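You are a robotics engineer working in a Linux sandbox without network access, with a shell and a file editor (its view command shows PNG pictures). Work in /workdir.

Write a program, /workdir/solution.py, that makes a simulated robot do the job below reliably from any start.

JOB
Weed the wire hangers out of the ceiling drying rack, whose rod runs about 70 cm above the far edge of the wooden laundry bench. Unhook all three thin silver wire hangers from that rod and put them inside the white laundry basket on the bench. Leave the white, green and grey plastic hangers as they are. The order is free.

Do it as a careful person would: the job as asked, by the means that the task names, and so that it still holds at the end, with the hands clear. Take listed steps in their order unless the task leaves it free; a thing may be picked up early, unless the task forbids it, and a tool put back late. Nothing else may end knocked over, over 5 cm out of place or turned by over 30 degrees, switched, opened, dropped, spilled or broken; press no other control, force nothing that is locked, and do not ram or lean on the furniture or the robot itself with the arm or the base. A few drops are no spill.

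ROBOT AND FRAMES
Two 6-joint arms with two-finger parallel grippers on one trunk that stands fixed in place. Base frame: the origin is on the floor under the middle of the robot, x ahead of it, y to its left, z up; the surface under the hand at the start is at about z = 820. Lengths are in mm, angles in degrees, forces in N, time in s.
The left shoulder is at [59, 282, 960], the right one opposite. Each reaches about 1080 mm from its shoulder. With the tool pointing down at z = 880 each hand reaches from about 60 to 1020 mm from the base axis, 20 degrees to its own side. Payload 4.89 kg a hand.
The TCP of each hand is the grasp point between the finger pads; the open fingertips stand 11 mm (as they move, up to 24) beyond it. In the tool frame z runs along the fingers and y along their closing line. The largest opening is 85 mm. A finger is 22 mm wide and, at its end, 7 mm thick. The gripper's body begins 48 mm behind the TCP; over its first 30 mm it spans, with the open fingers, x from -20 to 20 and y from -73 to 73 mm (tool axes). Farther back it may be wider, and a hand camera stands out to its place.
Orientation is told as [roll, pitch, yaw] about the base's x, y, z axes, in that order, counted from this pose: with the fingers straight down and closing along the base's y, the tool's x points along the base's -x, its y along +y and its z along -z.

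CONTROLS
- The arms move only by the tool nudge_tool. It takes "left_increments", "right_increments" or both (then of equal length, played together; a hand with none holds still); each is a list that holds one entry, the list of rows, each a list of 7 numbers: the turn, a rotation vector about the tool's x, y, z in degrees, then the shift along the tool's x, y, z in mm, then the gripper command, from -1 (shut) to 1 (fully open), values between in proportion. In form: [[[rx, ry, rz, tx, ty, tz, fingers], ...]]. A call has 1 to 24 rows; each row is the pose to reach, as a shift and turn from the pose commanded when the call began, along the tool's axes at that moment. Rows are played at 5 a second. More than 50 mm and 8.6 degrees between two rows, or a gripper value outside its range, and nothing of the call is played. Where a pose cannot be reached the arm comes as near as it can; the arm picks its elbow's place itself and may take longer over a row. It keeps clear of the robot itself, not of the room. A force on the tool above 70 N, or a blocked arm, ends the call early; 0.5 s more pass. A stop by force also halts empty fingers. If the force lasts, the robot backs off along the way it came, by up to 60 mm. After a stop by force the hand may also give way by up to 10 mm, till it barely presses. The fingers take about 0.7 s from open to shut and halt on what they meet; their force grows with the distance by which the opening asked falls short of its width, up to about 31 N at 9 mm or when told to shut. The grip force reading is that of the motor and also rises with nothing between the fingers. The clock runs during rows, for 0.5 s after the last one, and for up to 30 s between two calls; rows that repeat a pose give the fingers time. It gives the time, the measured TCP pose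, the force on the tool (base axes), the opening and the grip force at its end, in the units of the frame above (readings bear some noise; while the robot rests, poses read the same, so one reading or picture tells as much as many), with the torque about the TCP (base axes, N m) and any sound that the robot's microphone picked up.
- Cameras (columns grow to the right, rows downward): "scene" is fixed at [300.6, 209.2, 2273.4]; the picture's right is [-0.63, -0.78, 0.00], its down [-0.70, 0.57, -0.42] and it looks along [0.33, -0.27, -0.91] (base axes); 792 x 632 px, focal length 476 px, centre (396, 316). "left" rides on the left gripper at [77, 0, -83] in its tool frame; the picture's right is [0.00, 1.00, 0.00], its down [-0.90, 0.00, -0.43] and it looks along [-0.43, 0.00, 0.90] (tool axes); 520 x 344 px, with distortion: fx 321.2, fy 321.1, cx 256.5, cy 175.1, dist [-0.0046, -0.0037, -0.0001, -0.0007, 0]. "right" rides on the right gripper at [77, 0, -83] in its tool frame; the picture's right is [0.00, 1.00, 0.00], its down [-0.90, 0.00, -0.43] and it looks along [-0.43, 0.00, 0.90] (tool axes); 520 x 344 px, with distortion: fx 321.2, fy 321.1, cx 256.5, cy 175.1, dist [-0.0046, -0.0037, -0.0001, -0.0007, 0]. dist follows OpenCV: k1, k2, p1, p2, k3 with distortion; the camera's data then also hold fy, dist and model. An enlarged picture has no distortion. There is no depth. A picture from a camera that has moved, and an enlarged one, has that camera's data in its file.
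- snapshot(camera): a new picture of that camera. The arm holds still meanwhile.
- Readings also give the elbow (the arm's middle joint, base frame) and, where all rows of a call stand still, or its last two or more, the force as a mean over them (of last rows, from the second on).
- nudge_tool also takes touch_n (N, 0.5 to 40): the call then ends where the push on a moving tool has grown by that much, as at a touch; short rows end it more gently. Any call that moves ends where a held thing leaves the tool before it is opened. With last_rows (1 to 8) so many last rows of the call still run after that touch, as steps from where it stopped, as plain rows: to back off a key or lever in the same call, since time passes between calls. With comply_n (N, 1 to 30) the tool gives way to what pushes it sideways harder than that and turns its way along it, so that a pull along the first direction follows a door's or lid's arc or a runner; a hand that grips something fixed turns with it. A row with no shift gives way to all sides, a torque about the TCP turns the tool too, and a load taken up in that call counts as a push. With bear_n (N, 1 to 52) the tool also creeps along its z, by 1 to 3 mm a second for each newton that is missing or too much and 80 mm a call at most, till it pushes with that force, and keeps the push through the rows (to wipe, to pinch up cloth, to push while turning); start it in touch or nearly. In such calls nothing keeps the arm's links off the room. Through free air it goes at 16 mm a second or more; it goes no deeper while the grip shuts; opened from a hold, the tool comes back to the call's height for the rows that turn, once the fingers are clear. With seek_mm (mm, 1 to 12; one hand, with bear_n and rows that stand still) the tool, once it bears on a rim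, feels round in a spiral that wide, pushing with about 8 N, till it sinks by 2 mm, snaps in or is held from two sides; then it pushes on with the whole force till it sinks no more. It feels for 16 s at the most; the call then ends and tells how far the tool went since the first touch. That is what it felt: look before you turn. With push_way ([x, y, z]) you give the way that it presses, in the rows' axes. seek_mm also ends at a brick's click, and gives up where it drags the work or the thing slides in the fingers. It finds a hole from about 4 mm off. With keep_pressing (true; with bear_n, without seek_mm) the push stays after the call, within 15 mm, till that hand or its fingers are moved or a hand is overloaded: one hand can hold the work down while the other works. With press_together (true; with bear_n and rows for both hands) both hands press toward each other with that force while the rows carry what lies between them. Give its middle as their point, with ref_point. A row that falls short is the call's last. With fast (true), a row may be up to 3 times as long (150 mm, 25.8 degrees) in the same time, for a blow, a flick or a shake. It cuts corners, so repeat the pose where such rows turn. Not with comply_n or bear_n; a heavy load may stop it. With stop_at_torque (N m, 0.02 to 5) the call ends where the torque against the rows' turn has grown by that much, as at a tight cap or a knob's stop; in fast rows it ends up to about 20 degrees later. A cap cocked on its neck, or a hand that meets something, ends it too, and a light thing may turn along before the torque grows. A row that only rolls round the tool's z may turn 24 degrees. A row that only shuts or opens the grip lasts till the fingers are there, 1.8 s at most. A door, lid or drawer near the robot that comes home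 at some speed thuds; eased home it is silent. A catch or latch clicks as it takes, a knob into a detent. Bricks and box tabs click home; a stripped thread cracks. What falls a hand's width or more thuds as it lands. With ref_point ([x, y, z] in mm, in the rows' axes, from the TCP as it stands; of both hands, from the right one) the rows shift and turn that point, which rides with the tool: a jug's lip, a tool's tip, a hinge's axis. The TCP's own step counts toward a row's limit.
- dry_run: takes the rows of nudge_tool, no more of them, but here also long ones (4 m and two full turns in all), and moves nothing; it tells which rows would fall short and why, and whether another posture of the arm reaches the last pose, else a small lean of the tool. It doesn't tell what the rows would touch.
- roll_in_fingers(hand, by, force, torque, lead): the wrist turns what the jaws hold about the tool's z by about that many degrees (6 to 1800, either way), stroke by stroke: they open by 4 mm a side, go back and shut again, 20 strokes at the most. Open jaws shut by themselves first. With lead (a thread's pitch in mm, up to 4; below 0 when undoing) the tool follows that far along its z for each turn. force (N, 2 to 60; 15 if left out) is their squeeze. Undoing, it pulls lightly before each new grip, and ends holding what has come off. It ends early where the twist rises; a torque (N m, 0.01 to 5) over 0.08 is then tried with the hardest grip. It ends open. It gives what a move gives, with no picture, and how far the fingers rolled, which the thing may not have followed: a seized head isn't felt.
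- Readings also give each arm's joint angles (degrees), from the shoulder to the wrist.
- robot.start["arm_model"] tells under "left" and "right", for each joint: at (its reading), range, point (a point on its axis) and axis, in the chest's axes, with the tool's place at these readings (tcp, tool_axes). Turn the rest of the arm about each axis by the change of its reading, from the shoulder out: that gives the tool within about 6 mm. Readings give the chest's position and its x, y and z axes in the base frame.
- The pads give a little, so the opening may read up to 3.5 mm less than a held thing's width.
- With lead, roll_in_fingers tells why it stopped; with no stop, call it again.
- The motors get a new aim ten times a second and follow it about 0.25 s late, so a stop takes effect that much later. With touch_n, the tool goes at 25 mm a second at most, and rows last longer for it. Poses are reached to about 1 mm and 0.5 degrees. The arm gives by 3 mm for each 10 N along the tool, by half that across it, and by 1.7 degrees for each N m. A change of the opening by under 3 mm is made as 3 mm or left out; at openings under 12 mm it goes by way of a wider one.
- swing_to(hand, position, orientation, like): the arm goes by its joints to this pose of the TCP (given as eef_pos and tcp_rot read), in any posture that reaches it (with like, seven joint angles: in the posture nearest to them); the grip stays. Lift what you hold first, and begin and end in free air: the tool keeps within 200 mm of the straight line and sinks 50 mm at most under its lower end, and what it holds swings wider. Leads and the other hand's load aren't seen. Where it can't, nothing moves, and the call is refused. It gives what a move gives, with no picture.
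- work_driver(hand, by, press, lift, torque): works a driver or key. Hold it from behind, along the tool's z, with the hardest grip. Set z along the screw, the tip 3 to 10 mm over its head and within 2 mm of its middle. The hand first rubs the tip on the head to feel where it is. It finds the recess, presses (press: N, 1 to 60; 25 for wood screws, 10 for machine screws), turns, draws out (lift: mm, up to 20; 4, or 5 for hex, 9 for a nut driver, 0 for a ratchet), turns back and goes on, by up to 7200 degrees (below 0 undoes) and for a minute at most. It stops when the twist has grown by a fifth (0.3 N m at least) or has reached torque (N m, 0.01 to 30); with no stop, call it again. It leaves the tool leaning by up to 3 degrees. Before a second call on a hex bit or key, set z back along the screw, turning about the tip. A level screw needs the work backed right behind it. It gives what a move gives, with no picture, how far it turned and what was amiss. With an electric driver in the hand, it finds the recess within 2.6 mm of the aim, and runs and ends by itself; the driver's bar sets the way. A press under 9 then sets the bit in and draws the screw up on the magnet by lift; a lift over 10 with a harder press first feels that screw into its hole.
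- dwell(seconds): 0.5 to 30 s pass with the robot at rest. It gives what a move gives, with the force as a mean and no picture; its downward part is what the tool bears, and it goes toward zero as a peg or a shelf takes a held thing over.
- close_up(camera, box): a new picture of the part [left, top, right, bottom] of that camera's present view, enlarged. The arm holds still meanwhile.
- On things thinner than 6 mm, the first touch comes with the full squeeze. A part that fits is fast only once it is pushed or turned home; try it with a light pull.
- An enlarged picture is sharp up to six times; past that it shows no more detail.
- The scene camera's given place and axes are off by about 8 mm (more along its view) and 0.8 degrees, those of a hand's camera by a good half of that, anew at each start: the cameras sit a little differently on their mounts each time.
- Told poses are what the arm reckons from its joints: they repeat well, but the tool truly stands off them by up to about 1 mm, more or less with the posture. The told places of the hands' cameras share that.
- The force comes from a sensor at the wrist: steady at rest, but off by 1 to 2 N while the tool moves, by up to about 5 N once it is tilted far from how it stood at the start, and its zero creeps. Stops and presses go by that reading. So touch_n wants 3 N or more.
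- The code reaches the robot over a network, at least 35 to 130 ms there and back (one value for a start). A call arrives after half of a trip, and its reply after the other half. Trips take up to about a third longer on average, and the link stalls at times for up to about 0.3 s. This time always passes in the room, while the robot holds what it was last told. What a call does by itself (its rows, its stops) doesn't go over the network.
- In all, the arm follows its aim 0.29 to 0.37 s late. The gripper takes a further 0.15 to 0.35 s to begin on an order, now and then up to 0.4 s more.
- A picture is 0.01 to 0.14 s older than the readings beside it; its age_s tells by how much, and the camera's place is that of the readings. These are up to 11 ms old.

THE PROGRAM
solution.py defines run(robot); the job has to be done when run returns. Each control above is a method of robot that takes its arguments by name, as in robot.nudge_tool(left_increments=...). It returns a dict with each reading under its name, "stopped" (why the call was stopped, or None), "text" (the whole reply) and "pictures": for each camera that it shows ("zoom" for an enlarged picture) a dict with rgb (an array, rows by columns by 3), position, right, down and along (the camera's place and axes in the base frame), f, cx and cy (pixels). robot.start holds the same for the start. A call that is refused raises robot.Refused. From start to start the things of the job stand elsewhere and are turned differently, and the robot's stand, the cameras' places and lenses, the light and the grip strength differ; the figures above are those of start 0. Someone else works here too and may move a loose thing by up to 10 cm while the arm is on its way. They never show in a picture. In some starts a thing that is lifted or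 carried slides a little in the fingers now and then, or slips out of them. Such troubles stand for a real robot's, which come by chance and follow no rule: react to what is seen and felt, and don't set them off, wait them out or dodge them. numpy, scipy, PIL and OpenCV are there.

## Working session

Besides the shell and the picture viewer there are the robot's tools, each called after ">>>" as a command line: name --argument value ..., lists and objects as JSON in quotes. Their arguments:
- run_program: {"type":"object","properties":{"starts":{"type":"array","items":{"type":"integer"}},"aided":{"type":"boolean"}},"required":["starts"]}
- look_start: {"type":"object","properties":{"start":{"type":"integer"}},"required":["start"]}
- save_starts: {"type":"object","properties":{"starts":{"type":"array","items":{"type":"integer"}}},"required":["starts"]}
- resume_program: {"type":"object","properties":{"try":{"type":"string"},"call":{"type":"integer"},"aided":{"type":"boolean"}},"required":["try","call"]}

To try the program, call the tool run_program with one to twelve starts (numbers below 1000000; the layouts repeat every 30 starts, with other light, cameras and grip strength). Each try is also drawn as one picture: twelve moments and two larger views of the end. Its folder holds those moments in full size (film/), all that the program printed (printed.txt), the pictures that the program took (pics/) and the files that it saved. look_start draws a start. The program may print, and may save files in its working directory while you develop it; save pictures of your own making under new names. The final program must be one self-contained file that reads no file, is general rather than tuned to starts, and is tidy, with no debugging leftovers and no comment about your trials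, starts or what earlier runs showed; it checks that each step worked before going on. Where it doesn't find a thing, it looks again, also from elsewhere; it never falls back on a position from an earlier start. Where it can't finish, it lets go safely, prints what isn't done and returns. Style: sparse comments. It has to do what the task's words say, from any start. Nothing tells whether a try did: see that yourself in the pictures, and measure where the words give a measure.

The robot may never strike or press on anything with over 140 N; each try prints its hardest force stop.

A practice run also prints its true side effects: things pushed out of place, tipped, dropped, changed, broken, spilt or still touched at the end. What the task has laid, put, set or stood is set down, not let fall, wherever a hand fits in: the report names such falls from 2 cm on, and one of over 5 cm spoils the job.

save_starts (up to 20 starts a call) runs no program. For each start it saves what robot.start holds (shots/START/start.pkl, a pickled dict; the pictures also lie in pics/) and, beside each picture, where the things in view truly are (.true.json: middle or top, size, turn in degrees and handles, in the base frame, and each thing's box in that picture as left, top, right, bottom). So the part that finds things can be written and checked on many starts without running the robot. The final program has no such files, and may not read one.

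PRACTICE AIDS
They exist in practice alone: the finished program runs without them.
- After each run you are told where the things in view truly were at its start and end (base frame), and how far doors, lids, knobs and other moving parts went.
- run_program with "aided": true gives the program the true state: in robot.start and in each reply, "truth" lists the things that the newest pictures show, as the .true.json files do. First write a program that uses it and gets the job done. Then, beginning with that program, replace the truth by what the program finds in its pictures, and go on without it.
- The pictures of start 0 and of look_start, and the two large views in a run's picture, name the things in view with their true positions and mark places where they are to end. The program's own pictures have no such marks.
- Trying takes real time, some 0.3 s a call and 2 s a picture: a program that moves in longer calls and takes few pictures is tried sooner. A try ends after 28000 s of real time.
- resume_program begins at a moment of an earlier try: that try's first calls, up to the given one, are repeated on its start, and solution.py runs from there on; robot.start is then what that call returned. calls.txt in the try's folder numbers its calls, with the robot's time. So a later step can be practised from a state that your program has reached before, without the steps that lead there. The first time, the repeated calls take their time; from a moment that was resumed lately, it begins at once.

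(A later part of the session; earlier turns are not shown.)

>>> run_program --starts '[168,169,170,171,172,173,174,175,176,177,181,194]'

```text
start 168: the program ran to its end; ended at 401 s after 176 calls; force stops 0; side effects: none; picture: runs/048_start168/film.png
truly, at the start (base frame, mm): wire hanger middle [940.0, -197.0, 1409.0], turned 4.0 degrees; laundry basket middle [352.0, -234.0, 955.0], turned 88.0 degrees; wire hanger middle [940.0, -110.0, 1409.0], turned 163.0 degrees; wire hanger middle [940.0, -41.0, 1409.0], turned -17.0 degrees
truly, at the end (base frame, mm): wire hanger middle [331.0, -234.0, 826.0], turned 88.0 degrees; laundry basket middle [352.0, -234.0, 955.0], turned 88.0 degrees; wire hanger middle [335.0, -234.0, 830.0], turned -91.0 degrees; wire hanger middle [343.0, -233.0, 834.0], turned 88.0 degrees
truly, parts that move: right rack extension slides from -190 (shut) to 120 (open) mm: 0 at the start, 0 to 0 on the way, 0 at the end; sock clip turns from 0 (shut) to 30 (open) degrees: -0 at the start, -0 to -0 on the way, -0 at the end; sock clip turns from 0 (shut) to 30 (open) degrees: -0 at the start, -0 to -0 on the way, -0 at the end; sock clip turns from 0 (shut) to 30 (open) degrees: -0 at the start, -0 to -0 on the way, -0 at the end; peg jaw turns from 0 (shut) to 16 (open) degrees: -0 at the start, -0 to -0 on the way, -0 at the end; peg jaw turns from 0 (shut) to 16 (open) degrees: -0 at the start, -0 to -0 on the way, -0 at the end; peg jaw turns from 0 (shut) to 16 (open) degrees: -0 at the start, -0 to -0 on the way, -0 at the end; peg jaw turns from 0 (shut) to 16 (open) degrees: -0 at the start, -0 to -0 on the way, -0 at the end
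Done: all 3 wire hangers lie in the basket.

start 169: the program ran to its end; ended at 410 s after 177 calls; force stops 0; side effects: none; picture: runs/048_start169/film.png
truly, at the start (base frame, mm): wire hanger middle [940.0, -297.0, 1409.0], turned 4.0 degrees; laundry basket middle [342.0, -250.0, 955.0], turned -90.0 degrees; wire hanger middle [940.0, -211.0, 1409.0], turned 163.0 degrees; wire hanger middle [940.0, -141.0, 1409.0], turned -17.0 degrees; plastic hanger middle [940.0, 289.0, 1410.0], turned -176.0 degrees
truly, at the end (base frame, mm): wire hanger middle [317.0, -247.0, 826.0], turned 90.0 degrees; laundry basket middle [342.0, -250.0, 955.0], turned -90.0 degrees; wire hanger middle [323.0, -254.0, 830.0], turned -91.0 degrees; wire hanger middle [332.0, -251.0, 834.0], turned 89.0 degrees
truly, parts that move: right rack extension slides from -190 (shut) to 120 (open) mm: 0 at the start, 0 to 0 on the way, 0 at the end; peg jaw turns from 0 (shut) to 16 (open) degrees: -0 at the start, -0 to -0 on the way, -0 at the end; peg jaw turns from 0 (shut) to 16 (open) degrees: -0 at the start, -0 to -0 on the way, -0 at the end; peg jaw turns from 0 (shut) to 16 (open) degrees: -0 at the start, -0 to -0 on the way, -0 at the end; peg jaw turns from 0 (shut) to 16 (open) degrees: -0 at the start, -0 to -0 on the way, -0 at the end; peg jaw turns from 0 (shut) to 16 (open) degrees: -0 at the start, -0 to -0 on the way, -0 at the end; peg jaw turns from 0 (shut) to 16 (open) degrees: -0 at the start, -0 to -0 on the way, -0 at the end; drying rack slides from 0 (shut) to 850 (open) mm: -0 at the start, -0 to -0 on the way, -0 at the end
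Done: all 3 wire hangers lie in the basket.

start 170: the program ran to its end; ended at 408 s after 179 calls; force stops 0; side effects: none; picture: runs/048_start170/film.png
truly, at the start (base frame, mm): wire hanger middle [940.0, -397.0, 1409.0], turned 4.0 degrees; laundry basket middle [380.0, -205.0, 955.0], turned -90.0 degrees; wire hanger middle [940.0, -311.0, 1409.0], turned 163.0 degrees; wire hanger middle [940.0, -241.0, 1409.0], turned -17.0 degrees; plastic hanger middle [592.0, 415.0, 823.0], turned -90.0 degrees; plastic hanger middle [940.0, 289.0, 1410.0], turned 3.0 degrees; sponge middle [300.0, 300.0, 836.0]
truly, at the end (base frame, mm): wire hanger middle [355.0, -201.0, 826.0], turned 90.0 degrees; laundry basket middle [380.0, -205.0, 955.0], turned -90.0 degrees; wire hanger middle [358.0, -201.0, 830.0], turned -89.0 degrees; wire hanger middle [367.0, -201.0, 834.0], turned 90.0 degrees
truly, parts that move: right rack extension slides from -190 (shut) to 120 (open) mm: 0 at the start, 0 to 0 on the way, 0 at the end; sock clip turns from 0 (shut) to 30 (open) degrees: -0 at the start, -0 to -0 on the way, -0 at the end; sock clip turns from 0 (shut) to 30 (open) degrees: -0 at the start, -0 to -0 on the way, -0 at the end; sock clip turns from 0 (shut) to 30 (open) degrees: -0 at the start, -0 to -0 on the way, -0 at the end; peg jaw turns from 0 (shut) to 16 (open) degrees: -0 at the start, -0 to -0 on the way, -0 at the end; peg jaw turns from 0 (shut) to 16 (open) degrees: -0 at the start, -0 to -0 on the way, -0 at the end; peg jaw turns from 0 (shut) to 16 (open) degrees: -0 at the start, -0 to -0 on the way, -0 at the end; peg jaw turns from 0 (shut) to 16 (open) degrees: -0 at the start, -0 to -0 on the way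, -0 at the end
Done: all 3 wire hangers lie in the basket.

start 171: the program ran to its end; ended at 351 s after 169 calls; force stops 0; side effects: none; picture: runs/048_start171/film.png
truly, at the start (base frame, mm): wire hanger middle [940.0, -297.0, 1409.0], turned 4.0 degrees; laundry basket middle [380.0, -145.0, 955.0], turned -90.0 degrees; wire hanger middle [940.0, -210.0, 1409.0], turned 163.0 degrees; wire hanger middle [940.0, -141.0, 1409.0], turned -17.0 degrees; plastic hanger middle [940.0, 289.0, 1410.0], turned -175.0 degrees
truly, at the end (base frame, mm): wire hanger middle [407.0, -154.0, 826.0], turned -85.0 degrees; laundry basket middle [380.0, -145.0, 955.0], turned -90.0 degrees; wire hanger middle [401.0, -144.0, 830.0], turned 92.0 degrees; wire hanger middle [389.0, -150.0, 834.0], turned -85.0 degrees
truly, parts that move: right rack extension slides from -190 (shut) to 120 (open) mm: 0 at the start, 0 to 0 on the way, 0 at the end; sock clip turns from 0 (shut) to 30 (open) degrees: -0 at the start, -0 to -0 on the way, -0 at the end; sock clip turns from 0 (shut) to 30 (open) degrees: -0 at the start, -0 to -0 on the way, -0 at the end; sock clip turns from 0 (shut) to 30 (open) degrees: -0 at the start, -0 to -0 on the way, -0 at the end; peg jaw turns from 0 (shut) to 16 (open) degrees: -0 at the start, -0 to -0 on the way, -0 at the end; peg jaw turns from 0 (shut) to 16 (open) degrees: -0 at the start, -0 to -0 on the way, -0 at the end; peg jaw turns from 0 (shut) to 16 (open) degrees: -0 at the start, -0 to -0 on the way, -0 at the end; peg jaw turns from 0 (shut) to 16 (open) degrees: -0 at the start, -0 to -0 on the way, -0 at the end
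Done: all 3 wire hangers lie in the basket.

start 172: the program ran to its end; ended at 356 s after 172 calls; force stops 0; side effects: none; picture: runs/048_start172/film.png
truly, at the start (base frame, mm): wire hanger middle [940.0, -297.0, 1409.0], turned 4.0 degrees; laundry basket middle [380.0, -122.0, 955.0], turned -90.0 degrees; wire hanger middle [940.0, -210.0, 1409.0], turned 163.0 degrees; wire hanger middle [940.0, -141.0, 1409.0], turned -17.0 degrees; clothes peg middle [692.0, -323.0, 825.0], turned -70.0 degrees; plastic hanger middle [940.0, 289.0, 1410.0], turned -175.0 degrees; peg jaw middle [700.0, -325.0, 825.0], turned to -0.0 degrees (shut 0.0, open 16.0)
truly, at the end (base frame, mm): wire hanger middle [402.0, -127.0, 826.0], turned -87.0 degrees; laundry basket middle [380.0, -122.0, 955.0], turned -90.0 degrees; wire hanger middle [399.0, -125.0, 830.0], turned 93.0 degrees; wire hanger middle [391.0, -125.0, 834.0], turned -86.0 degrees
truly, parts that move: peg jaw turns from 0 (shut) to 16 (open) degrees: -0 at the start, -0 to -0 on the way, -0 at the end; right rack extension slides from -190 (shut) to 120 (open) mm: 0 at the start, 0 to 0 on the way, 0 at the end; peg jaw turns from 0 (shut) to 16 (open) degrees: -0 at the start, -0 to -0 on the way, -0 at the end; peg jaw turns from 0 (shut) to 16 (open) degrees: -0 at the start, -0 to -0 on the way, -0 at the end; peg jaw turns from 0 (shut) to 16 (open) degrees: -0 at the start, -0 to -0 on the way, -0 at the end; peg jaw turns from 0 (shut) to 16 (open) degrees: -0 at the start, -0 to -0 on the way, -0 at the end; peg jaw turns from 0 (shut) to 16 (open) degrees: -0 at the start, -0 to -0 on the way, -0 at the end; peg jaw turns from 0 (shut) to 16 (open) degrees: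 -0 at the start, -0 to -0 on the way, -0 at the end
Done: all 3 wire hangers lie in the basket.

start 173: the program ran to its end; ended at 356 s after 169 calls; force stops 0; side effects: none; picture: runs/048_start173/film.png
truly, at the start (base frame, mm): wire hanger middle [940.0, -247.0, 1409.0], turned 4.0 degrees; laundry basket middle [362.0, -127.0, 955.0], turned 90.0 degrees; wire hanger middle [940.0, -160.0, 1409.0], turned 163.0 degrees; wire hanger middle [940.0, -91.0, 1409.0], turned -17.0 degrees
truly, at the end (base frame, mm): wire hanger middle [386.0, -130.0, 826.0], turned -89.0 degrees; laundry basket middle [362.0, -127.0, 955.0], turned 90.0 degrees; wire hanger middle [383.0, -125.0, 830.0], turned 91.0 degrees; wire hanger middle [371.0, -131.0, 834.0], turned -87.0 degrees
truly, parts that move: right rack extension slides from -190 (shut) to 120 (open) mm: 0 at the start, 0 to 0 on the way, 0 at the end; peg jaw turns from 0 (shut) to 16 (open) degrees: -0 at the start, -0 to -0 on the way, -0 at the end; peg jaw turns from 0 (shut) to 16 (open) degrees: -0 at the start, -0 to -0 on the way, -0 at the end; peg jaw turns from 0 (shut) to 16 (open) degrees: -0 at the start, -0 to -0 on the way, -0 at the end; peg jaw turns from 0 (shut) to 16 (open) degrees: -0 at the start, -0 to -0 on the way, -0 at the end; peg jaw turns from 0 (shut) to 16 (open) degrees: -0 at the start, -0 to -0 on the way, -0 at the end; peg jaw turns from 0 (shut) to 16 (open) degrees: -0 at the start, -0 to -0 on the way, -0 at the end; drying rack slides from 0 (shut) to 850 (open) mm: -0 at the start, -0 to -0 on the way, -0 at the end
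Done: all 3 wire hangers lie in the basket.

start 174: the program ran to its end; ended at 372 s after 166 calls; force stops 0; side effects: none; picture: runs/048_start174/film.png
truly, at the start (base frame, mm): wire hanger middle [940.0, -297.0, 1409.0], turned 4.0 degrees; laundry basket middle [337.0, -250.0, 955.0], turned -90.0 degrees; wire hanger middle [940.0, -210.0, 1409.0], turned 163.0 degrees; wire hanger middle [940.0, -141.0, 1409.0], turned -17.0 degrees; plastic hanger middle [940.0, 289.0, 1410.0], turned -175.0 degrees
truly, at the end (base frame, mm): wire hanger middle [310.0, -247.0, 826.0], turned 94.0 degrees; laundry basket middle [337.0, -250.0, 955.0], turned -90.0 degrees; wire hanger middle [317.0, -258.0, 830.0], turned -93.0 degrees; wire hanger middle [354.0, -245.0, 834.0], turned 91.0 degrees
truly, parts that move: right rack extension slides from -190 (shut) to 120 (open) mm: 0 at the start, 0 to 0 on the way, 0 at the end; peg jaw turns from 0 (shut) to 16 (open) degrees: -0 at the start, -0 to -0 on the way, -0 at the end; peg jaw turns from 0 (shut) to 16 (open) degrees: -0 at the start, -0 to -0 on the way, -0 at the end; peg jaw turns from 0 (shut) to 16 (open) degrees: -0 at the start, -0 to -0 on the way, -0 at the end; peg jaw turns from 0 (shut) to 16 (open) degrees: -0 at the start, -0 to -0 on the way, -0 at the end; peg jaw turns from 0 (shut) to 16 (open) degrees: -0 at the start, -0 to -0 on the way, -0 at the end; peg jaw turns from 0 (shut) to 16 (open) degrees: -0 at the start, -0 to -0 on the way, -0 at the end; peg jaw turns from 0 (shut) to 16 (open) degrees: -0 at the start, -0 to -0 on the way, -0 at the end
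A hanger slipped in the left hand inside the basket and was let go there.
Done: all 3 wire hangers lie in the basket.

start 175: the program ran to its end; ended at 344 s after 170 calls; force stops 0; side effects: none; picture: runs/048_start175/film.png
truly, at the start (base frame, mm): wire hanger middle [940.0, -197.0, 1409.0], turned 4.0 degrees; laundry basket middle [380.0, -111.0, 955.0], turned -90.0 degrees; wire hanger middle [940.0, -110.0, 1409.0], turned 163.0 degrees; wire hanger middle [940.0, -41.0, 1409.0], turned -17.0 degrees
truly, at the end (base frame, mm): wire hanger middle [404.0, -119.0, 826.0], turned -85.0 degrees; laundry basket middle [380.0, -111.0, 955.0], turned -90.0 degrees; wire hanger middle [401.0, -110.0, 830.0], turned 92.0 degrees; wire hanger middle [391.0, -113.0, 834.0], turned -89.0 degrees
truly, parts that move: right rack extension slides from -190 (shut) to 120 (open) mm: 0 at the start, 0 to 0 on the way, 0 at the end; peg jaw turns from 0 (shut) to 16 (open) degrees: -0 at the start, -0 to -0 on the way, -0 at the end; peg jaw turns from 0 (shut) to 16 (open) degrees: -0 at the start, -0 to -0 on the way, -0 at the end; peg jaw turns from 0 (shut) to 16 (open) degrees: -0 at the start, -0 to -0 on the way, -0 at the end; peg jaw turns from 0 (shut) to 16 (open) degrees: -0 at the start, -0 to -0 on the way, -0 at the end; peg jaw turns from 0 (shut) to 16 (open) degrees: -0 at the start, -0 to -0 on the way, -0 at the end; peg jaw turns from 0 (shut) to 16 (open) degrees: -0 at the start, -0 to -0 on the way, -0 at the end; peg jaw turns from 0 (shut) to 16 (open) degrees: -0 at the start, -0 to -0 on the way, -0 at the end
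Done: all 3 wire hangers lie in the basket.

start 176: the program ran to its end; ended at 394 s after 176 calls; force stops 0; side effects: none; picture: runs/048_start176/film.png
truly, at the start (base frame, mm): wire hanger middle [940.0, -397.0, 1409.0], turned 4.0 degrees; laundry basket middle [380.0, -204.0, 955.0], turned -90.0 degrees; wire hanger middle [940.0, -310.0, 1409.0], turned 163.0 degrees; wire hanger middle [940.0, -241.0, 1409.0], turned -17.0 degrees; plastic hanger middle [592.0, 415.0, 823.0], turned -90.0 degrees; plastic hanger middle [940.0, 289.0, 1410.0], turned 3.0 degrees; sponge middle [300.0, 300.0, 836.0]
truly, at the end (base frame, mm): wire hanger middle [352.0, -197.0, 826.0], turned 87.0 degrees; laundry basket middle [380.0, -204.0, 955.0], turned -90.0 degrees; wire hanger middle [367.0, -214.0, 830.0], turned -96.0 degrees; wire hanger middle [372.0, -200.0, 834.0], turned 90.0 degrees
truly, parts that move: right rack extension slides from -190 (shut) to 120 (open) mm: 0 at the start, 0 to 0 on the way, 0 at the end; sock clip turns from 0 (shut) to 30 (open) degrees: -0 at the start, -0 to -0 on the way, -0 at the end; sock clip turns from 0 (shut) to 30 (open) degrees: -0 at the start, -0 to -0 on the way, -0 at the end; sock clip turns from 0 (shut) to 30 (open) degrees: -0 at the start, -0 to -0 on the way, -0 at the end; peg jaw turns from 0 (shut) to 16 (open) degrees: -0 at the start, -0 to -0 on the way, -0 at the end; peg jaw turns from 0 (shut) to 16 (open) degrees: -0 at the start, -0 to -0 on the way, -0 at the end; peg jaw turns from 0 (shut) to 16 (open) degrees: -0 at the start, -0 to -0 on the way, -0 at the end; peg jaw turns from 0 (shut) to 16 (open) degrees: -0 at the start, -0 to -0 on the way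, -0 at the end
Done: all 3 wire hangers lie in the basket.

start 177: the program ran to its end; ended at 400 s after 177 calls; force stops 0; side effects: none; picture: runs/048_start177/film.png
truly, at the start (base frame, mm): wire hanger middle [940.0, -197.0, 1409.0], turned 4.0 degrees; laundry basket middle [380.0, -182.0, 955.0], turned -90.0 degrees; wire hanger middle [940.0, -110.0, 1409.0], turned 163.0 degrees; wire hanger middle [940.0, -41.0, 1409.0], turned -17.0 degrees; peg jaw middle [615.0, -424.0, 825.0], turned to -0.0 degrees (shut 0.0, open 16.0); clothes peg middle [609.0, -430.0, 825.0], turned -15.0 degrees
truly, at the end (base frame, mm): wire hanger middle [358.0, -180.0, 826.0], turned 91.0 degrees; laundry basket middle [380.0, -182.0, 955.0], turned -90.0 degrees; wire hanger middle [363.0, -183.0, 830.0], turned -89.0 degrees; wire hanger middle [371.0, -182.0, 834.0], turned 91.0 degrees
truly, parts that move: peg jaw turns from 0 (shut) to 16 (open) degrees: -0 at the start, -0 to -0 on the way, -0 at the end; right rack extension slides from -190 (shut) to 120 (open) mm: 0 at the start, 0 to 0 on the way, 0 at the end; peg jaw turns from 0 (shut) to 16 (open) degrees: -0 at the start, -0 to -0 on the way, -0 at the end; peg jaw turns from 0 (shut) to 16 (open) degrees: -0 at the start, -0 to -0 on the way, -0 at the end; peg jaw turns from 0 (shut) to 16 (open) degrees: -0 at the start, -0 to -0 on the way, -0 at the end; peg jaw turns from 0 (shut) to 16 (open) degrees: -0 at the start, -0 to -0 on the way, -0 at the end; peg jaw turns from 0 (shut) to 16 (open) degrees: -0 at the start, -0 to -0 on the way, -0 at the end; peg jaw turns from 0 (shut) to 16 (open) degrees: -0 at the start, -0 to -0 on the way, -0 at the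 end
Done: all 3 wire hangers lie in the basket.

start 181: the program ran to its end; ended at 417 s after 190 calls; force stops 0; side effects: none; picture: runs/048_start181/film.png
truly, at the start (base frame, mm): wire hanger middle [940.0, -397.0, 1409.0], turned 4.0 degrees; laundry basket middle [357.0, -420.0, 955.0], turned 89.0 degrees; wire hanger middle [940.0, -311.0, 1409.0], turned 163.0 degrees; wire hanger middle [940.0, -241.0, 1409.0], turned -17.0 degrees; plastic hanger middle [592.0, 415.0, 823.0], turned -90.0 degrees; plastic hanger middle [940.0, 289.0, 1410.0], turned 3.0 degrees; sponge middle [300.0, 300.0, 836.0]
truly, at the end (base frame, mm): wire hanger middle [345.0, -398.0, 826.0], turned 89.0 degrees; laundry basket middle [359.0, -416.0, 955.0], turned 89.0 degrees; wire hanger middle [343.0, -397.0, 830.0], turned -91.0 degrees; wire hanger middle [339.0, -395.0, 834.0], turned 88.0 degrees
truly, parts that move: right rack extension slides from -190 (shut) to 120 (open) mm: 0 at the start, 0 to 0 on the way, 0 at the end; peg jaw turns from 0 (shut) to 16 (open) degrees: -0 at the start, -0 to -0 on the way, -0 at the end; peg jaw turns from 0 (shut) to 16 (open) degrees: -0 at the start, -0 to -0 on the way, -0 at the end; peg jaw turns from 0 (shut) to 16 (open) degrees: -0 at the start, -0 to -0 on the way, -0 at the end; peg jaw turns from 0 (shut) to 16 (open) degrees: -0 at the start, -0 to -0 on the way, -0 at the end; peg jaw turns from 0 (shut) to 16 (open) degrees: -0 at the start, -0 to -0 on the way, -0 at the end; peg jaw turns from 0 (shut) to 16 (open) degrees: -0 at the start, -0 to -0 on the way, -0 at the end; peg jaw turns from 0 (shut) to 16 (open) degrees: -0 at the start, -0 to -0 on the way, -0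 at the end
Done: all 3 wire hangers lie in the basket.

start 194: the program ran to its end; ended at 403 s after 184 calls; force stops 0; side effects: none; picture: runs/048_start194/film.png
truly, at the start (base frame, mm): wire hanger middle [940.0, -397.0, 1409.0], turned 4.0 degrees; laundry basket middle [380.0, -201.0, 955.0], turned -90.0 degrees; wire hanger middle [940.0, -311.0, 1409.0], turned 163.0 degrees; wire hanger middle [940.0, -241.0, 1409.0], turned -17.0 degrees; plastic hanger middle [592.0, 415.0, 823.0], turned -90.0 degrees; plastic hanger middle [940.0, 289.0, 1410.0], turned 3.0 degrees; sponge middle [300.0, 300.0, 836.0]
truly, at the end (base frame, mm): wire hanger middle [352.0, -200.0, 826.0], turned 86.0 degrees; laundry basket middle [380.0, -201.0, 955.0], turned -90.0 degrees; wire hanger middle [364.0, -214.0, 830.0], turned -96.0 degrees; wire hanger middle [369.0, -200.0, 834.0], turned 91.0 degrees
truly, parts that move: right rack extension slides from -190 (shut) to 120 (open) mm: 0 at the start, 0 to 0 on the way, 0 at the end; sock clip turns from 0 (shut) to 30 (open) degrees: -0 at the start, -0 to -0 on the way, -0 at the end; sock clip turns from 0 (shut) to 30 (open) degrees: -0 at the start, -0 to -0 on the way, -0 at the end; sock clip turns from 0 (shut) to 30 (open) degrees: -0 at the start, -0 to -0 on the way, -0 at the end; peg jaw turns from 0 (shut) to 16 (open) degrees: -0 at the start, -0 to -0 on the way, -0 at the end; peg jaw turns from 0 (shut) to 16 (open) degrees: -0 at the start, -0 to -0 on the way, -0 at the end; peg jaw turns from 0 (shut) to 16 (open) degrees: -0 at the start, -0 to -0 on the way, -0 at the end; peg jaw turns from 0 (shut) to 16 (open) degrees: -0 at the start, -0 to -0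 on the way, -0 at the end
Done: all 3 wire hangers lie in the basket.
```

```bash
cd /workdir && tail -14 runs/048_start174/calls.txt | tr '\n' ';'; python -c "
from PIL import Image
import glob
fs=sorted(glob.glob('runs/048_start174/pics/*left.png'))[-3:]
im=Image.new('RGB',(1560,344+400))
for k,s in enumerate(fs): im.paste(Image.open(s),(520*k,0))
im.paste(Image.open('runs/048_start174/film.png').crop((0,600,1280,1000)),(0,344))
im.save('/tmp/m174.png')"
```

```text
153 340.4 s nudge_tool;154 340.5 s snapshot;155 346.7 s nudge_tool;156 352.1 s nudge_tool;157 355.0 s nudge_tool;158 355.0 s snapshot;159 359.8 s nudge_tool;160 364.3 s nudge_tool;161 364.3 s snapshot;162 367.0 s nudge_tool;163 368.8 s nudge_tool;164 369.9 s nudge_tool;165 372.2 s nudge_tool;166 372.4 s snapshot;
```

View /tmp/m174.png

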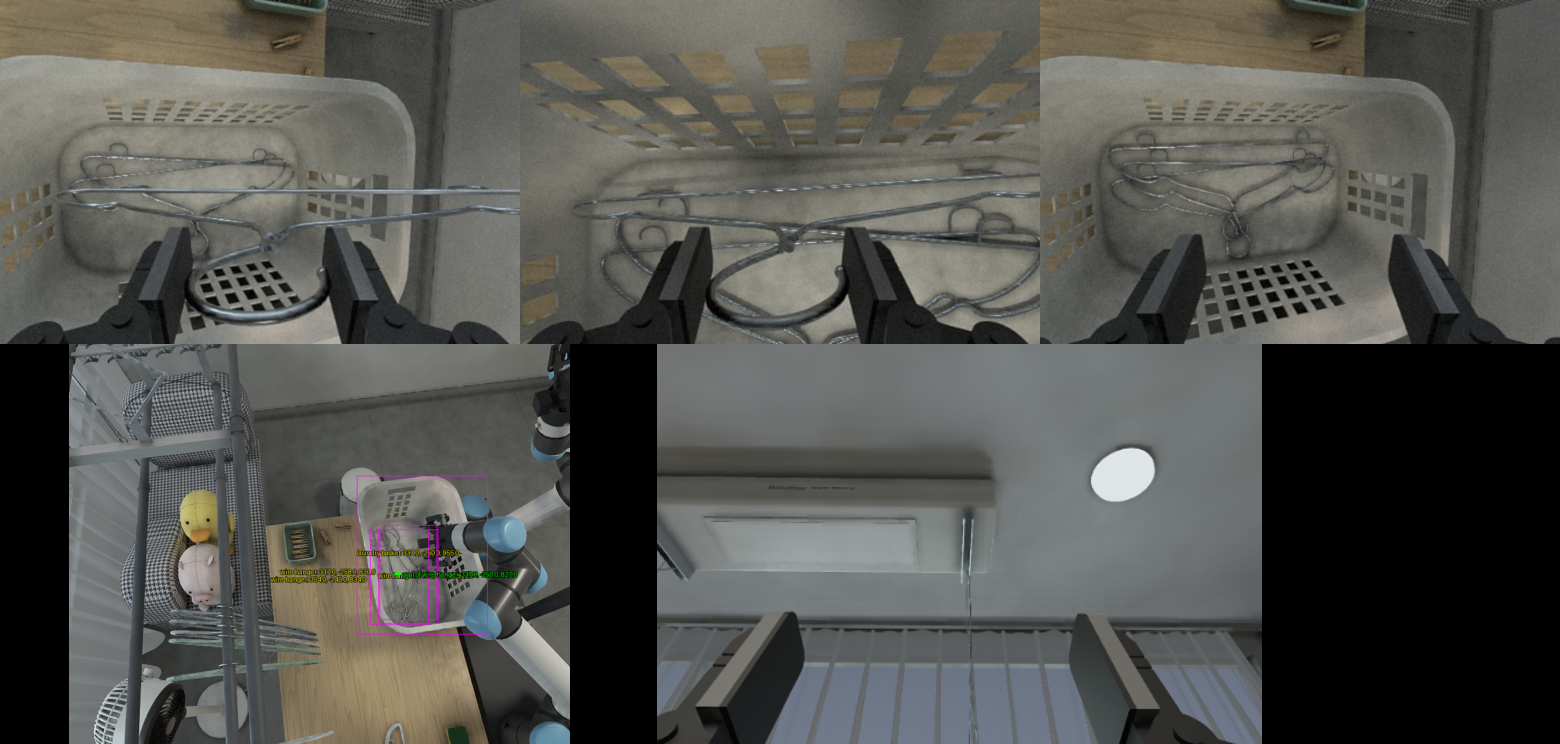

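>>> run_program --starts '[180,182,183,184,185,186,187,188,189,190,191,192]'

```text
start 180: the program ran to its end; ended at 391 s after 173 calls; force stops 0; side effects: none; picture: runs/049_start180/film.png
truly, at the start (base frame, mm): wire hanger middle [940.0, -297.0, 1409.0], turned 4.0 degrees; laundry basket middle [530.0, -51.0, 955.0], turned -12.0 degrees; wire hanger middle [940.0, -210.0, 1409.0], turned 163.0 degrees; wire hanger middle [940.0, -141.0, 1409.0], turned -17.0 degrees; plastic hanger middle [940.0, 289.0, 1410.0], turned -175.0 degrees
truly, at the end (base frame, mm): wire hanger middle [524.0, -74.0, 826.0], turned 169.0 degrees; laundry basket middle [530.0, -51.0, 955.0], turned -12.0 degrees; wire hanger middle [523.0, -75.0, 830.0], turned -8.0 degrees; wire hanger middle [518.0, -62.0, 834.0], turned 173.0 degrees; plastic hanger middle [940.0, 21.0, 1405.0], turned 167.0 degrees; plastic hanger middle [940.0, 43.0, 1410.0], turned -12.0 degrees; plastic hanger middle [940.0, 0.0, 1410.0], turned -15.0 degrees; plastic hanger middle [940.0, -21.0, 1410.0], turned -16.0 degrees; plastic hanger middle [940.0, 102.0, 1410.0], turned -1.0 degrees
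truly, parts that move: right rack extension slides from -190 (shut) to 120 (open) mm: 0 at the start, 0 to 0 on the way, 0 at the end; sock clip turns from 0 (shut) to 30 (open) degrees: -0 at the start, -0 to -0 on the way, -0 at the end; peg jaw turns from 0 (shut) to 16 (open) degrees: -0 at the start, -0 to -0 on the way, -0 at the end; peg jaw turns from 0 (shut) to 16 (open) degrees: -0 at the start, -0 to -0 on the way, -0 at the end; peg jaw turns from 0 (shut) to 16 (open) degrees: -0 at the start, -0 to -0 on the way, -0 at the end; peg jaw turns from 0 (shut) to 16 (open) degrees: -0 at the start, -0 to -0 on the way, -0 at the end; peg jaw turns from 0 (shut) to 16 (open) degrees: -0 at the start, -0 to -0 on the way, -0 at the end; peg jaw turns from 0 (shut) to 16 (open) degrees: -0 at the start, -0 to -0 on the way, -0 at the end
Setback: the right arm was stopped on its way.
Done: all 3 wire hangers lie in the basket.

start 182: the program ran to its end; ended at 365 s after 173 calls; force stops 0; side effects: none; picture: runs/049_start182/film.png
truly, at the start (base frame, mm): wire hanger middle [940.0, -297.0, 1409.0], turned 4.0 degrees; laundry basket middle [357.0, -157.0, 955.0], turned 90.0 degrees; wire hanger middle [940.0, -211.0, 1409.0], turned 163.0 degrees; wire hanger middle [940.0, -141.0, 1409.0], turned -17.0 degrees; plastic hanger middle [940.0, 289.0, 1410.0], turned -176.0 degrees
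truly, at the end (base frame, mm): wire hanger middle [381.0, -162.0, 826.0], turned -87.0 degrees; laundry basket middle [357.0, -157.0, 955.0], turned 90.0 degrees; wire hanger middle [379.0, -153.0, 830.0], turned 92.0 degrees; wire hanger middle [366.0, -161.0, 834.0], turned -85.0 degrees
truly, parts that move: right rack extension slides from -190 (shut) to 120 (open) mm: 0 at the start, 0 to 0 on the way, 0 at the end; sock clip turns from 0 (shut) to 30 (open) degrees: -0 at the start, -0 to -0 on the way, -0 at the end; sock clip turns from 0 (shut) to 30 (open) degrees: -0 at the start, -0 to -0 on the way, -0 at the end; sock clip turns from 0 (shut) to 30 (open) degrees: -0 at the start, -0 to -0 on the way, -0 at the end; peg jaw turns from 0 (shut) to 16 (open) degrees: -0 at the start, -0 to -0 on the way, -0 at the end; peg jaw turns from 0 (shut) to 16 (open) degrees: -0 at the start, -0 to -0 on the way, -0 at the end; peg jaw turns from 0 (shut) to 16 (open) degrees: -0 at the start, -0 to -0 on the way, -0 at the end; peg jaw turns from 0 (shut) to 16 (open) degrees: -0 at the start, -0 to -0 on the way, -0 at the end
Done: all 3 wire hangers lie in the basket.

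start 183: the program ran to its end; ended at 346 s after 169 calls; force stops 0; side effects: none; picture: runs/049_start183/film.png
truly, at the start (base frame, mm): wire hanger middle [940.0, -297.0, 1409.0], turned 4.0 degrees; laundry basket middle [380.0, -149.0, 955.0], turned -90.0 degrees; wire hanger middle [940.0, -210.0, 1409.0], turned 163.0 degrees; wire hanger middle [940.0, -141.0, 1409.0], turned -17.0 degrees; plastic hanger middle [940.0, 289.0, 1410.0], turned -175.0 degrees; clothes peg middle [692.0, -350.0, 825.0], turned -70.0 degrees
truly, at the end (base frame, mm): wire hanger middle [399.0, -161.0, 826.0], turned -83.0 degrees; laundry basket middle [380.0, -149.0, 955.0], turned -90.0 degrees; wire hanger middle [399.0, -148.0, 830.0], turned 93.0 degrees; wire hanger middle [388.0, -155.0, 834.0], turned -86.0 degrees
truly, parts that move: right rack extension slides from -190 (shut) to 120 (open) mm: 0 at the start, 0 to 0 on the way, 0 at the end; peg jaw turns from 0 (shut) to 16 (open) degrees: -0 at the start, -0 to -0 on the way, -0 at the end; peg jaw turns from 0 (shut) to 16 (open) degrees: -0 at the start, -0 to -0 on the way, -0 at the end; peg jaw turns from 0 (shut) to 16 (open) degrees: -0 at the start, -0 to -0 on the way, -0 at the end; peg jaw turns from 0 (shut) to 16 (open) degrees: -0 at the start, -0 to -0 on the way, -0 at the end; peg jaw turns from 0 (shut) to 16 (open) degrees: -0 at the start, -0 to -0 on the way, -0 at the end; peg jaw turns from 0 (shut) to 16 (open) degrees: -0 at the start, -0 to -0 on the way, -0 at the end; peg jaw turns from 0 (shut) to 16 (open) degrees: -0 at the start, -0 to -0 on the way, -0 at the end
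Done: all 3 wire hangers lie in the basket.

start 184: the program ran to its end; ended at 354 s after 169 calls; force stops 0; side effects: none; picture: runs/049_start184/film.png
truly, at the start (base frame, mm): wire hanger middle [940.0, -197.0, 1409.0], turned 4.0 degrees; laundry basket middle [358.0, -160.0, 955.0], turned -90.0 degrees; wire hanger middle [940.0, -110.0, 1409.0], turned 163.0 degrees; wire hanger middle [940.0, -41.0, 1409.0], turned -17.0 degrees; clothes peg middle [692.0, -281.0, 825.0], turned -70.0 degrees; peg jaw middle [700.0, -283.0, 825.0], turned to -0.0 degrees (shut 0.0, open 16.0)
truly, at the end (base frame, mm): wire hanger middle [377.0, -171.0, 826.0], turned -84.0 degrees; laundry basket middle [358.0, -160.0, 955.0], turned -90.0 degrees; wire hanger middle [378.0, -158.0, 830.0], turned 91.0 degrees; wire hanger middle [364.0, -166.0, 834.0], turned -85.0 degrees
truly, parts that move: peg jaw turns from 0 (shut) to 16 (open) degrees: -0 at the start, -0 to -0 on the way, -0 at the end; right rack extension slides from -190 (shut) to 120 (open) mm: 0 at the start, 0 to 0 on the way, 0 at the end; sock clip turns from 0 (shut) to 30 (open) degrees: -0 at the start, -0 to -0 on the way, -0 at the end; sock clip turns from 0 (shut) to 30 (open) degrees: -0 at the start, -0 to -0 on the way, -0 at the end; sock clip turns from 0 (shut) to 30 (open) degrees: -0 at the start, -0 to -0 on the way, -0 at the end; peg jaw turns from 0 (shut) to 16 (open) degrees: -0 at the start, -0 to -0 on the way, -0 at the end; peg jaw turns from 0 (shut) to 16 (open) degrees: -0 at the start, -0 to -0 on the way, -0 at the end; peg jaw turns from 0 (shut) to 16 (open) degrees: -0 at the start, -0 to -0 on the way, -0 at the end
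Done: all 3 wire hangers lie in the basket.

start 185: the program ran to its end; ended at 389 s after 179 calls; force stops 0; side effects: none; picture: runs/049_start185/film.png
truly, at the start (base frame, mm): wire hanger middle [940.0, -297.0, 1409.0], turned 4.0 degrees; laundry basket middle [356.0, -250.0, 955.0], turned -90.0 degrees; wire hanger middle [940.0, -210.0, 1409.0], turned 163.0 degrees; wire hanger middle [940.0, -141.0, 1409.0], turned -17.0 degrees; plastic hanger middle [940.0, 289.0, 1410.0], turned -175.0 degrees
truly, at the end (base frame, mm): wire hanger middle [328.0, -242.0, 826.0], turned 87.0 degrees; laundry basket middle [356.0, -250.0, 955.0], turned -90.0 degrees; wire hanger middle [331.0, -253.0, 830.0], turned -93.0 degrees; wire hanger middle [346.0, -247.0, 834.0], turned 89.0 degrees
truly, parts that move: right rack extension slides from -190 (shut) to 120 (open) mm: 0 at the start, 0 to 0 on the way, 0 at the end; peg jaw turns from 0 (shut) to 16 (open) degrees: -0 at the start, -0 to -0 on the way, -0 at the end; peg jaw turns from 0 (shut) to 16 (open) degrees: -0 at the start, -0 to -0 on the way, -0 at the end; peg jaw turns from 0 (shut) to 16 (open) degrees: -0 at the start, -0 to -0 on the way, -0 at the end; peg jaw turns from 0 (shut) to 16 (open) degrees: -0 at the start, -0 to -0 on the way, -0 at the end; peg jaw turns from 0 (shut) to 16 (open) degrees: -0 at the start, -0 to -0 on the way, -0 at the end; peg jaw turns from 0 (shut) to 16 (open) degrees: -0 at the start, -0 to -0 on the way, -0 at the end; peg jaw turns from 0 (shut) to 16 (open) degrees: -0 at the start, -0 to -0 on the way, -0 at the end
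Done: all 3 wire hangers lie in the basket.

start 186: the program ran to its end; ended at 386 s after 174 calls; force stops 0; side effects: none; picture: runs/049_start186/film.png
truly, at the start (base frame, mm): wire hanger middle [940.0, -297.0, 1409.0], turned 4.0 degrees; laundry basket middle [380.0, -164.0, 955.0], turned -90.0 degrees; wire hanger middle [940.0, -210.0, 1409.0], turned 163.0 degrees; wire hanger middle [940.0, -141.0, 1409.0], turned -17.0 degrees; peg jaw middle [615.0, -406.0, 825.0], turned to -0.0 degrees (shut 0.0, open 16.0); clothes peg middle [609.0, -412.0, 825.0], turned -15.0 degrees; plastic hanger middle [940.0, 289.0, 1410.0], turned -175.0 degrees
truly, at the end (base frame, mm): wire hanger middle [353.0, -157.0, 826.0], turned 106.0 degrees; laundry basket middle [380.0, -164.0, 955.0], turned -90.0 degrees; wire hanger middle [397.0, -168.0, 830.0], turned 90.0 degrees; wire hanger middle [366.0, -153.0, 834.0], turned 92.0 degrees
truly, parts that move: peg jaw turns from 0 (shut) to 16 (open) degrees: -0 at the start, -0 to -0 on the way, -0 at the end; right rack extension slides from -190 (shut) to 120 (open) mm: 0 at the start, 0 to 0 on the way, 0 at the end; sock clip turns from 0 (shut) to 30 (open) degrees: -0 at the start, -0 to -0 on the way, -0 at the end; sock clip turns from 0 (shut) to 30 (open) degrees: -0 at the start, -0 to -0 on the way, -0 at the end; sock clip turns from 0 (shut) to 30 (open) degrees: -0 at the start, -0 to -0 on the way, -0 at the end; peg jaw turns from 0 (shut) to 16 (open) degrees: -0 at the start, -0 to -0 on the way, -0 at the end; peg jaw turns from 0 (shut) to 16 (open) degrees: -0 at the start, -0 to -0 on the way, -0 at the end; peg jaw turns from 0 (shut) to 16 (open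) degrees: -0 at the start, -0 to -0 on the way, -0 at the end
Done: all 3 wire hangers lie in the basket.

start 187: the program ran to its end; ended at 234 s after 108 calls; force stops 0; side effects: none; picture: runs/049_start187/film.png
truly, at the start (base frame, mm): wire hanger middle [940.0, -397.0, 1409.0], turned 4.0 degrees; laundry basket middle [352.0, -135.0, 955.0], turned 83.0 degrees; wire hanger middle [940.0, -311.0, 1409.0], turned 163.0 degrees; wire hanger middle [940.0, -241.0, 1409.0], turned -17.0 degrees; plastic hanger middle [592.0, 415.0, 823.0], turned -90.0 degrees; plastic hanger middle [940.0, 289.0, 1410.0], turned 3.0 degrees
truly, at the end (base frame, mm): wire hanger middle [387.0, -136.0, 826.0], turned -69.0 degrees; laundry basket middle [357.0, -136.0, 955.0], turned 84.0 degrees; wire hanger middle [242.0, -116.0, 922.0], turned 82.0 degrees; wire hanger middle [940.0, -241.0, 1409.0], turned -17.0 degrees
truly, parts that move: right rack extension slides from -190 (shut) to 120 (open) mm: 0 at the start, 0 to 0 on the way, 0 at the end
Setback: the left arm was stopped on its way.
Setback: a hanger has slipped in the left hand.
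Setback: a hanger has slipped in the left hand.
Setback: a hanger has slipped in the left hand.
Setback: a hanger has slipped in the left hand.
Setback: a hanger has slipped in the left hand.
Setback: a hanger has slipped in the left hand.
Setback: a hanger has slipped in the left hand.
Not done: 3 of the 3 wire hangers could not be laid in the basket.

start 188: the program ran to its end; ended at 387 s after 178 calls; force stops 0; side effects: none; picture: runs/049_start188/film.png
truly, at the start (base frame, mm): wire hanger middle [940.0, -297.0, 1409.0], turned 4.0 degrees; laundry basket middle [380.0, -213.0, 955.0], turned -90.0 degrees; wire hanger middle [940.0, -210.0, 1409.0], turned 163.0 degrees; wire hanger middle [940.0, -141.0, 1409.0], turned -17.0 degrees; plastic hanger middle [940.0, 289.0, 1410.0], turned -175.0 degrees
truly, at the end (base frame, mm): wire hanger middle [353.0, -213.0, 826.0], turned 85.0 degrees; laundry basket middle [380.0, -213.0, 955.0], turned -90.0 degrees; wire hanger middle [366.0, -210.0, 830.0], turned -95.0 degrees; wire hanger middle [368.0, -214.0, 834.0], turned 88.0 degrees
truly, parts that move: right rack extension slides from -190 (shut) to 120 (open) mm: 0 at the start, 0 to 0 on the way, 0 at the end; peg jaw turns from 0 (shut) to 16 (open) degrees: -0 at the start, -0 to -0 on the way, -0 at the end; peg jaw turns from 0 (shut) to 16 (open) degrees: -0 at the start, -0 to -0 on the way, -0 at the end; peg jaw turns from 0 (shut) to 16 (open) degrees: -0 at the start, -0 to -0 on the way, -0 at the end; peg jaw turns from 0 (shut) to 16 (open) degrees: -0 at the start, -0 to -0 on the way, -0 at the end; peg jaw turns from 0 (shut) to 16 (open) degrees: -0 at the start, -0 to -0 on the way, -0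 at the end; peg jaw turns from 0 (shut) to 16 (open) degrees: -0 at the start, -0 to -0 on the way, -0 at the end; drying rack slides from 0 (shut) to 850 (open) mm: -0 at the start, -0 to -0 on the way, -0 at the end
Done: all 3 wire hangers lie in the basket.

start 189: the program ran to its end; ended at 364 s after 173 calls; force stops 0; side effects: none; picture: runs/049_start189/film.png
truly, at the start (base frame, mm): wire hanger middle [940.0, -197.0, 1409.0], turned 4.0 degrees; laundry basket middle [380.0, -89.0, 955.0], turned -90.0 degrees; wire hanger middle [940.0, -110.0, 1409.0], turned 163.0 degrees; wire hanger middle [940.0, -41.0, 1409.0], turned -17.0 degrees; clothes peg middle [692.0, -290.0, 825.0], turned -70.0 degrees; peg jaw middle [700.0, -292.0, 825.0], turned to -0.0 degrees (shut 0.0, open 16.0)
truly, at the end (base frame, mm): wire hanger middle [405.0, -99.0, 826.0], turned -85.0 degrees; laundry basket middle [380.0, -89.0, 955.0], turned -90.0 degrees; wire hanger middle [398.0, -90.0, 830.0], turned 90.0 degrees; wire hanger middle [390.0, -91.0, 834.0], turned -91.0 degrees
truly, parts that move: peg jaw turns from 0 (shut) to 16 (open) degrees: -0 at the start, -0 to -0 on the way, -0 at the end; right rack extension slides from -190 (shut) to 120 (open) mm: 0 at the start, 0 to 0 on the way, 0 at the end; sock clip turns from 0 (shut) to 30 (open) degrees: -0 at the start, -0 to -0 on the way, -0 at the end; sock clip turns from 0 (shut) to 30 (open) degrees: -0 at the start, -0 to -0 on the way, -0 at the end; sock clip turns from 0 (shut) to 30 (open) degrees: -0 at the start, -0 to -0 on the way, -0 at the end; peg jaw turns from 0 (shut) to 16 (open) degrees: -0 at the start, -0 to -0 on the way, -0 at the end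; peg jaw turns from 0 (shut) to 16 (open) degrees: -0 at the start, -0 to -0 on the way, -0 at the end; peg jaw turns from 0 (shut) to 16 (open) degrees: -0 at the start, -0 to -0 on the way, -0 at the end
Done: all 3 wire hangers lie in the basket.

start 190: the program ran to its end; ended at 399 s after 172 calls; force stops 0; side effects: none; picture: runs/049_start190/film.png
truly, at the start (base frame, mm): wire hanger middle [940.0, -297.0, 1409.0], turned 4.0 degrees; laundry basket middle [344.0, -250.0, 955.0], turned -90.0 degrees; wire hanger middle [940.0, -210.0, 1409.0], turned 163.0 degrees; wire hanger middle [940.0, -141.0, 1409.0], turned -17.0 degrees; plastic hanger middle [940.0, 289.0, 1410.0], turned -175.0 degrees
truly, at the end (base frame, mm): wire hanger middle [317.0, -240.0, 826.0], turned 97.0 degrees; laundry basket middle [344.0, -250.0, 955.0], turned -90.0 degrees; wire hanger middle [329.0, -252.0, 830.0], turned -91.0 degrees; wire hanger middle [365.0, -245.0, 834.0], turned 92.0 degrees
truly, parts that move: right rack extension slides from -190 (shut) to 120 (open) mm: 0 at the start, 0 to 0 on the way, 0 at the end; sock clip turns from 0 (shut) to 30 (open) degrees: -0 at the start, -0 to -0 on the way, -0 at the end; peg jaw turns from 0 (shut) to 16 (open) degrees: -0 at the start, -0 to -0 on the way, -0 at the end; peg jaw turns from 0 (shut) to 16 (open) degrees: -0 at the start, -0 to -0 on the way, -0 at the end; peg jaw turns from 0 (shut) to 16 (open) degrees: -0 at the start, -0 to -0 on the way, -0 at the end; peg jaw turns from 0 (shut) to 16 (open) degrees: -0 at the start, -0 to -0 on the way, -0 at the end; peg jaw turns from 0 (shut) to 16 (open) degrees: -0 at the start, -0 to -0 on the way,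 -0 at the end; peg jaw turns from 0 (shut) to 16 (open) degrees: -0 at the start, -0 to -0 on the way, -0 at the end
A hanger slipped in the left hand inside the basket and was let go there.
Done: all 3 wire hangers lie in the basket.

start 191: the program ran to its end; ended at 367 s after 177 calls; force stops 0; side effects: none; picture: runs/049_start191/film.png
truly, at the start (base frame, mm): wire hanger middle [940.0, -397.0, 1409.0], turned 4.0 degrees; laundry basket middle [407.0, -162.0, 955.0], turned 74.0 degrees; wire hanger middle [940.0, -310.0, 1409.0], turned 163.0 degrees; wire hanger middle [940.0, -241.0, 1409.0], turned -17.0 degrees; plastic hanger middle [592.0, 415.0, 823.0], turned -90.0 degrees; plastic hanger middle [940.0, 289.0, 1410.0], turned 3.0 degrees; sponge middle [300.0, 300.0, 836.0]
truly, at the end (base frame, mm): wire hanger middle [428.0, -169.0, 826.0], turned -107.0 degrees; laundry basket middle [408.0, -162.0, 955.0], turned 74.0 degrees; wire hanger middle [426.0, -168.0, 830.0], turned 74.0 degrees; wire hanger middle [416.0, -165.0, 834.0], turned -107.0 degrees
truly, parts that move: right rack extension slides from -190 (shut) to 120 (open) mm: 0 at the start, 0 to 0 on the way, 0 at the end; sock clip turns from 0 (shut) to 30 (open) degrees: -0 at the start, -0 to -0 on the way, -0 at the end; peg jaw turns from 0 (shut) to 16 (open) degrees: -0 at the start, -0 to -0 on the way, -0 at the end; peg jaw turns from 0 (shut) to 16 (open) degrees: -0 at the start, -0 to -0 on the way, -0 at the end; peg jaw turns from 0 (shut) to 16 (open) degrees: -0 at the start, -0 to -0 on the way, -0 at the end; peg jaw turns from 0 (shut) to 16 (open) degrees: -0 at the start, -0 to -0 on the way, -0 at the end; peg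 jaw turns from 0 (shut) to 16 (open) degrees: -0 at the start, -0 to -0 on the way, -0 at the end; drying rack slides from 0 (shut) to 850 (open) mm: -0 at the start, -0 to -0 on the way, -0 at the end
Done: all 3 wire hangers lie in the basket.

start 192: the program ran to its end; ended at 346 s after 170 calls; force stops 0; side effects: none; picture: runs/049_start192/film.png
truly, at the start (base frame, mm): wire hanger middle [940.0, -197.0, 1409.0], turned 4.0 degrees; laundry basket middle [374.0, 107.0, 955.0], turned -91.0 degrees; wire hanger middle [940.0, -110.0, 1409.0], turned 163.0 degrees; wire hanger middle [940.0, -41.0, 1409.0], turned -17.0 degrees; clothes peg middle [609.0, -227.0, 825.0], turned -15.0 degrees; peg jaw middle [615.0, -221.0, 825.0], turned to -0.0 degrees (shut 0.0, open 16.0)
truly, at the end (base frame, mm): wire hanger middle [395.0, 106.0, 826.0], turned -91.0 degrees; laundry basket middle [374.0, 107.0, 955.0], turned -91.0 degrees; wire hanger middle [393.0, 108.0, 830.0], turned 89.0 degrees; wire hanger middle [385.0, 108.0, 834.0], turned -92.0 degrees
truly, parts that move: peg jaw turns from 0 (shut) to 16 (open) degrees: -0 at the start, -0 to -0 on the way, -0 at the end; right rack extension slides from -190 (shut) to 120 (open) mm: 0 at the start, 0 to 0 on the way, 0 at the end; sock clip turns from 0 (shut) to 30 (open) degrees: -0 at the start, -0 to -0 on the way, -0 at the end; peg jaw turns from 0 (shut) to 16 (open) degrees: -0 at the start, -0 to -0 on the way, -0 at the end; peg jaw turns from 0 (shut) to 16 (open) degrees: -0 at the start, -0 to -0 on the way, -0 at the end; peg jaw turns from 0 (shut) to 16 (open) degrees: -0 at the start, -0 to -0 on the way, -0 at the end; peg jaw turns from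 0 (shut) to 16 (open) degrees: -0 at the start, -0 to -0 on the way, -0 at the end; peg jaw turns from 0 (shut) to 16 (open) degrees: -0 at the start, -0 to -0 on the way, -0 at the end
Done: all 3 wire hangers lie in the basket.
```

```bash
cd /workdir && sed 's/ s nudge_tool/n/; s/ s snapshot/S/; s/ s dwell/D/' runs/049_start187/calls.txt | sed -n 30,200p | tr '\n' ';'; python -c "
from PIL import Image,ImageDraw
import glob
fs=sorted(glob.glob('runs/049_start187/pics/*left.png'))
print([f[-12:-9] for f in fs])
fs=[fs[6],fs[7],fs[-2],fs[-1]]
im=Image.new('RGB',(1560,344+400))
for k,s in enumerate(fs): 
    p=Image.open(s).resize((390,258)); ImageDraw.Draw(p).text((3,3),s[-12:-9]); im.paste(p,(390*k,0))
im.paste(Image.open('runs/049_start187/film.png').crop((0,600,1280,1000)),(0,258))
im.crop((0,0,1560,658)).save('/tmp/m.png')"
```

```text
30 82.4n;31 82.5S;32 83.8n;33 83.9S;34 85.4n;35 87.9n;36 89.5n;37 91.4n;38 95.6n;39 95.7S;40 99.2n;41 100.5D;42 101.9D;43 104.9n;44 108.3n;45 108.3S;46 110.1n;47 110.2S;48 112.0n;49 112.0S;50 118.8n;51 118.8S;52 120.4n;53 120.5S;54 122.1n;55 122.2S;56 136.3n;57 138.0n;58 138.1S;59 140.4n;60 142.9n;61 144.7n;62 150.2n;63 153.9n;64 156.8n;65 161.3n;66 162.5n;67 162.6S;68 163.8n;69 163.8S;70 166.5n;71 166.6S;72 168.0n;73 168.1S;74 169.6n;75 171.8n;76 173.3n;77 174.7n;78 178.7n;79 178.8S;80 184.7n;81 185.6n;82 185.7S;83 189.8n;84 191.2D;85 192.6D;86 193.5n;87 194.9D;88 196.2D;89 197.2n;90 198.6D;91 199.9D;92 200.9n;93 202.4D;94 203.8D;95 204.8n;96 206.1D;97 207.5D;98 208.4n;99 209.8D;100 211.2D;101 212.1n;102 213.5D;103 214.9D;104 220.7n;105 226.2n;106 229.1n;107 230.6n;108 233.7n;['000', '004', '036', '038', '040', '043', '051', '086', '088', '090', '092', '099', '103']
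```

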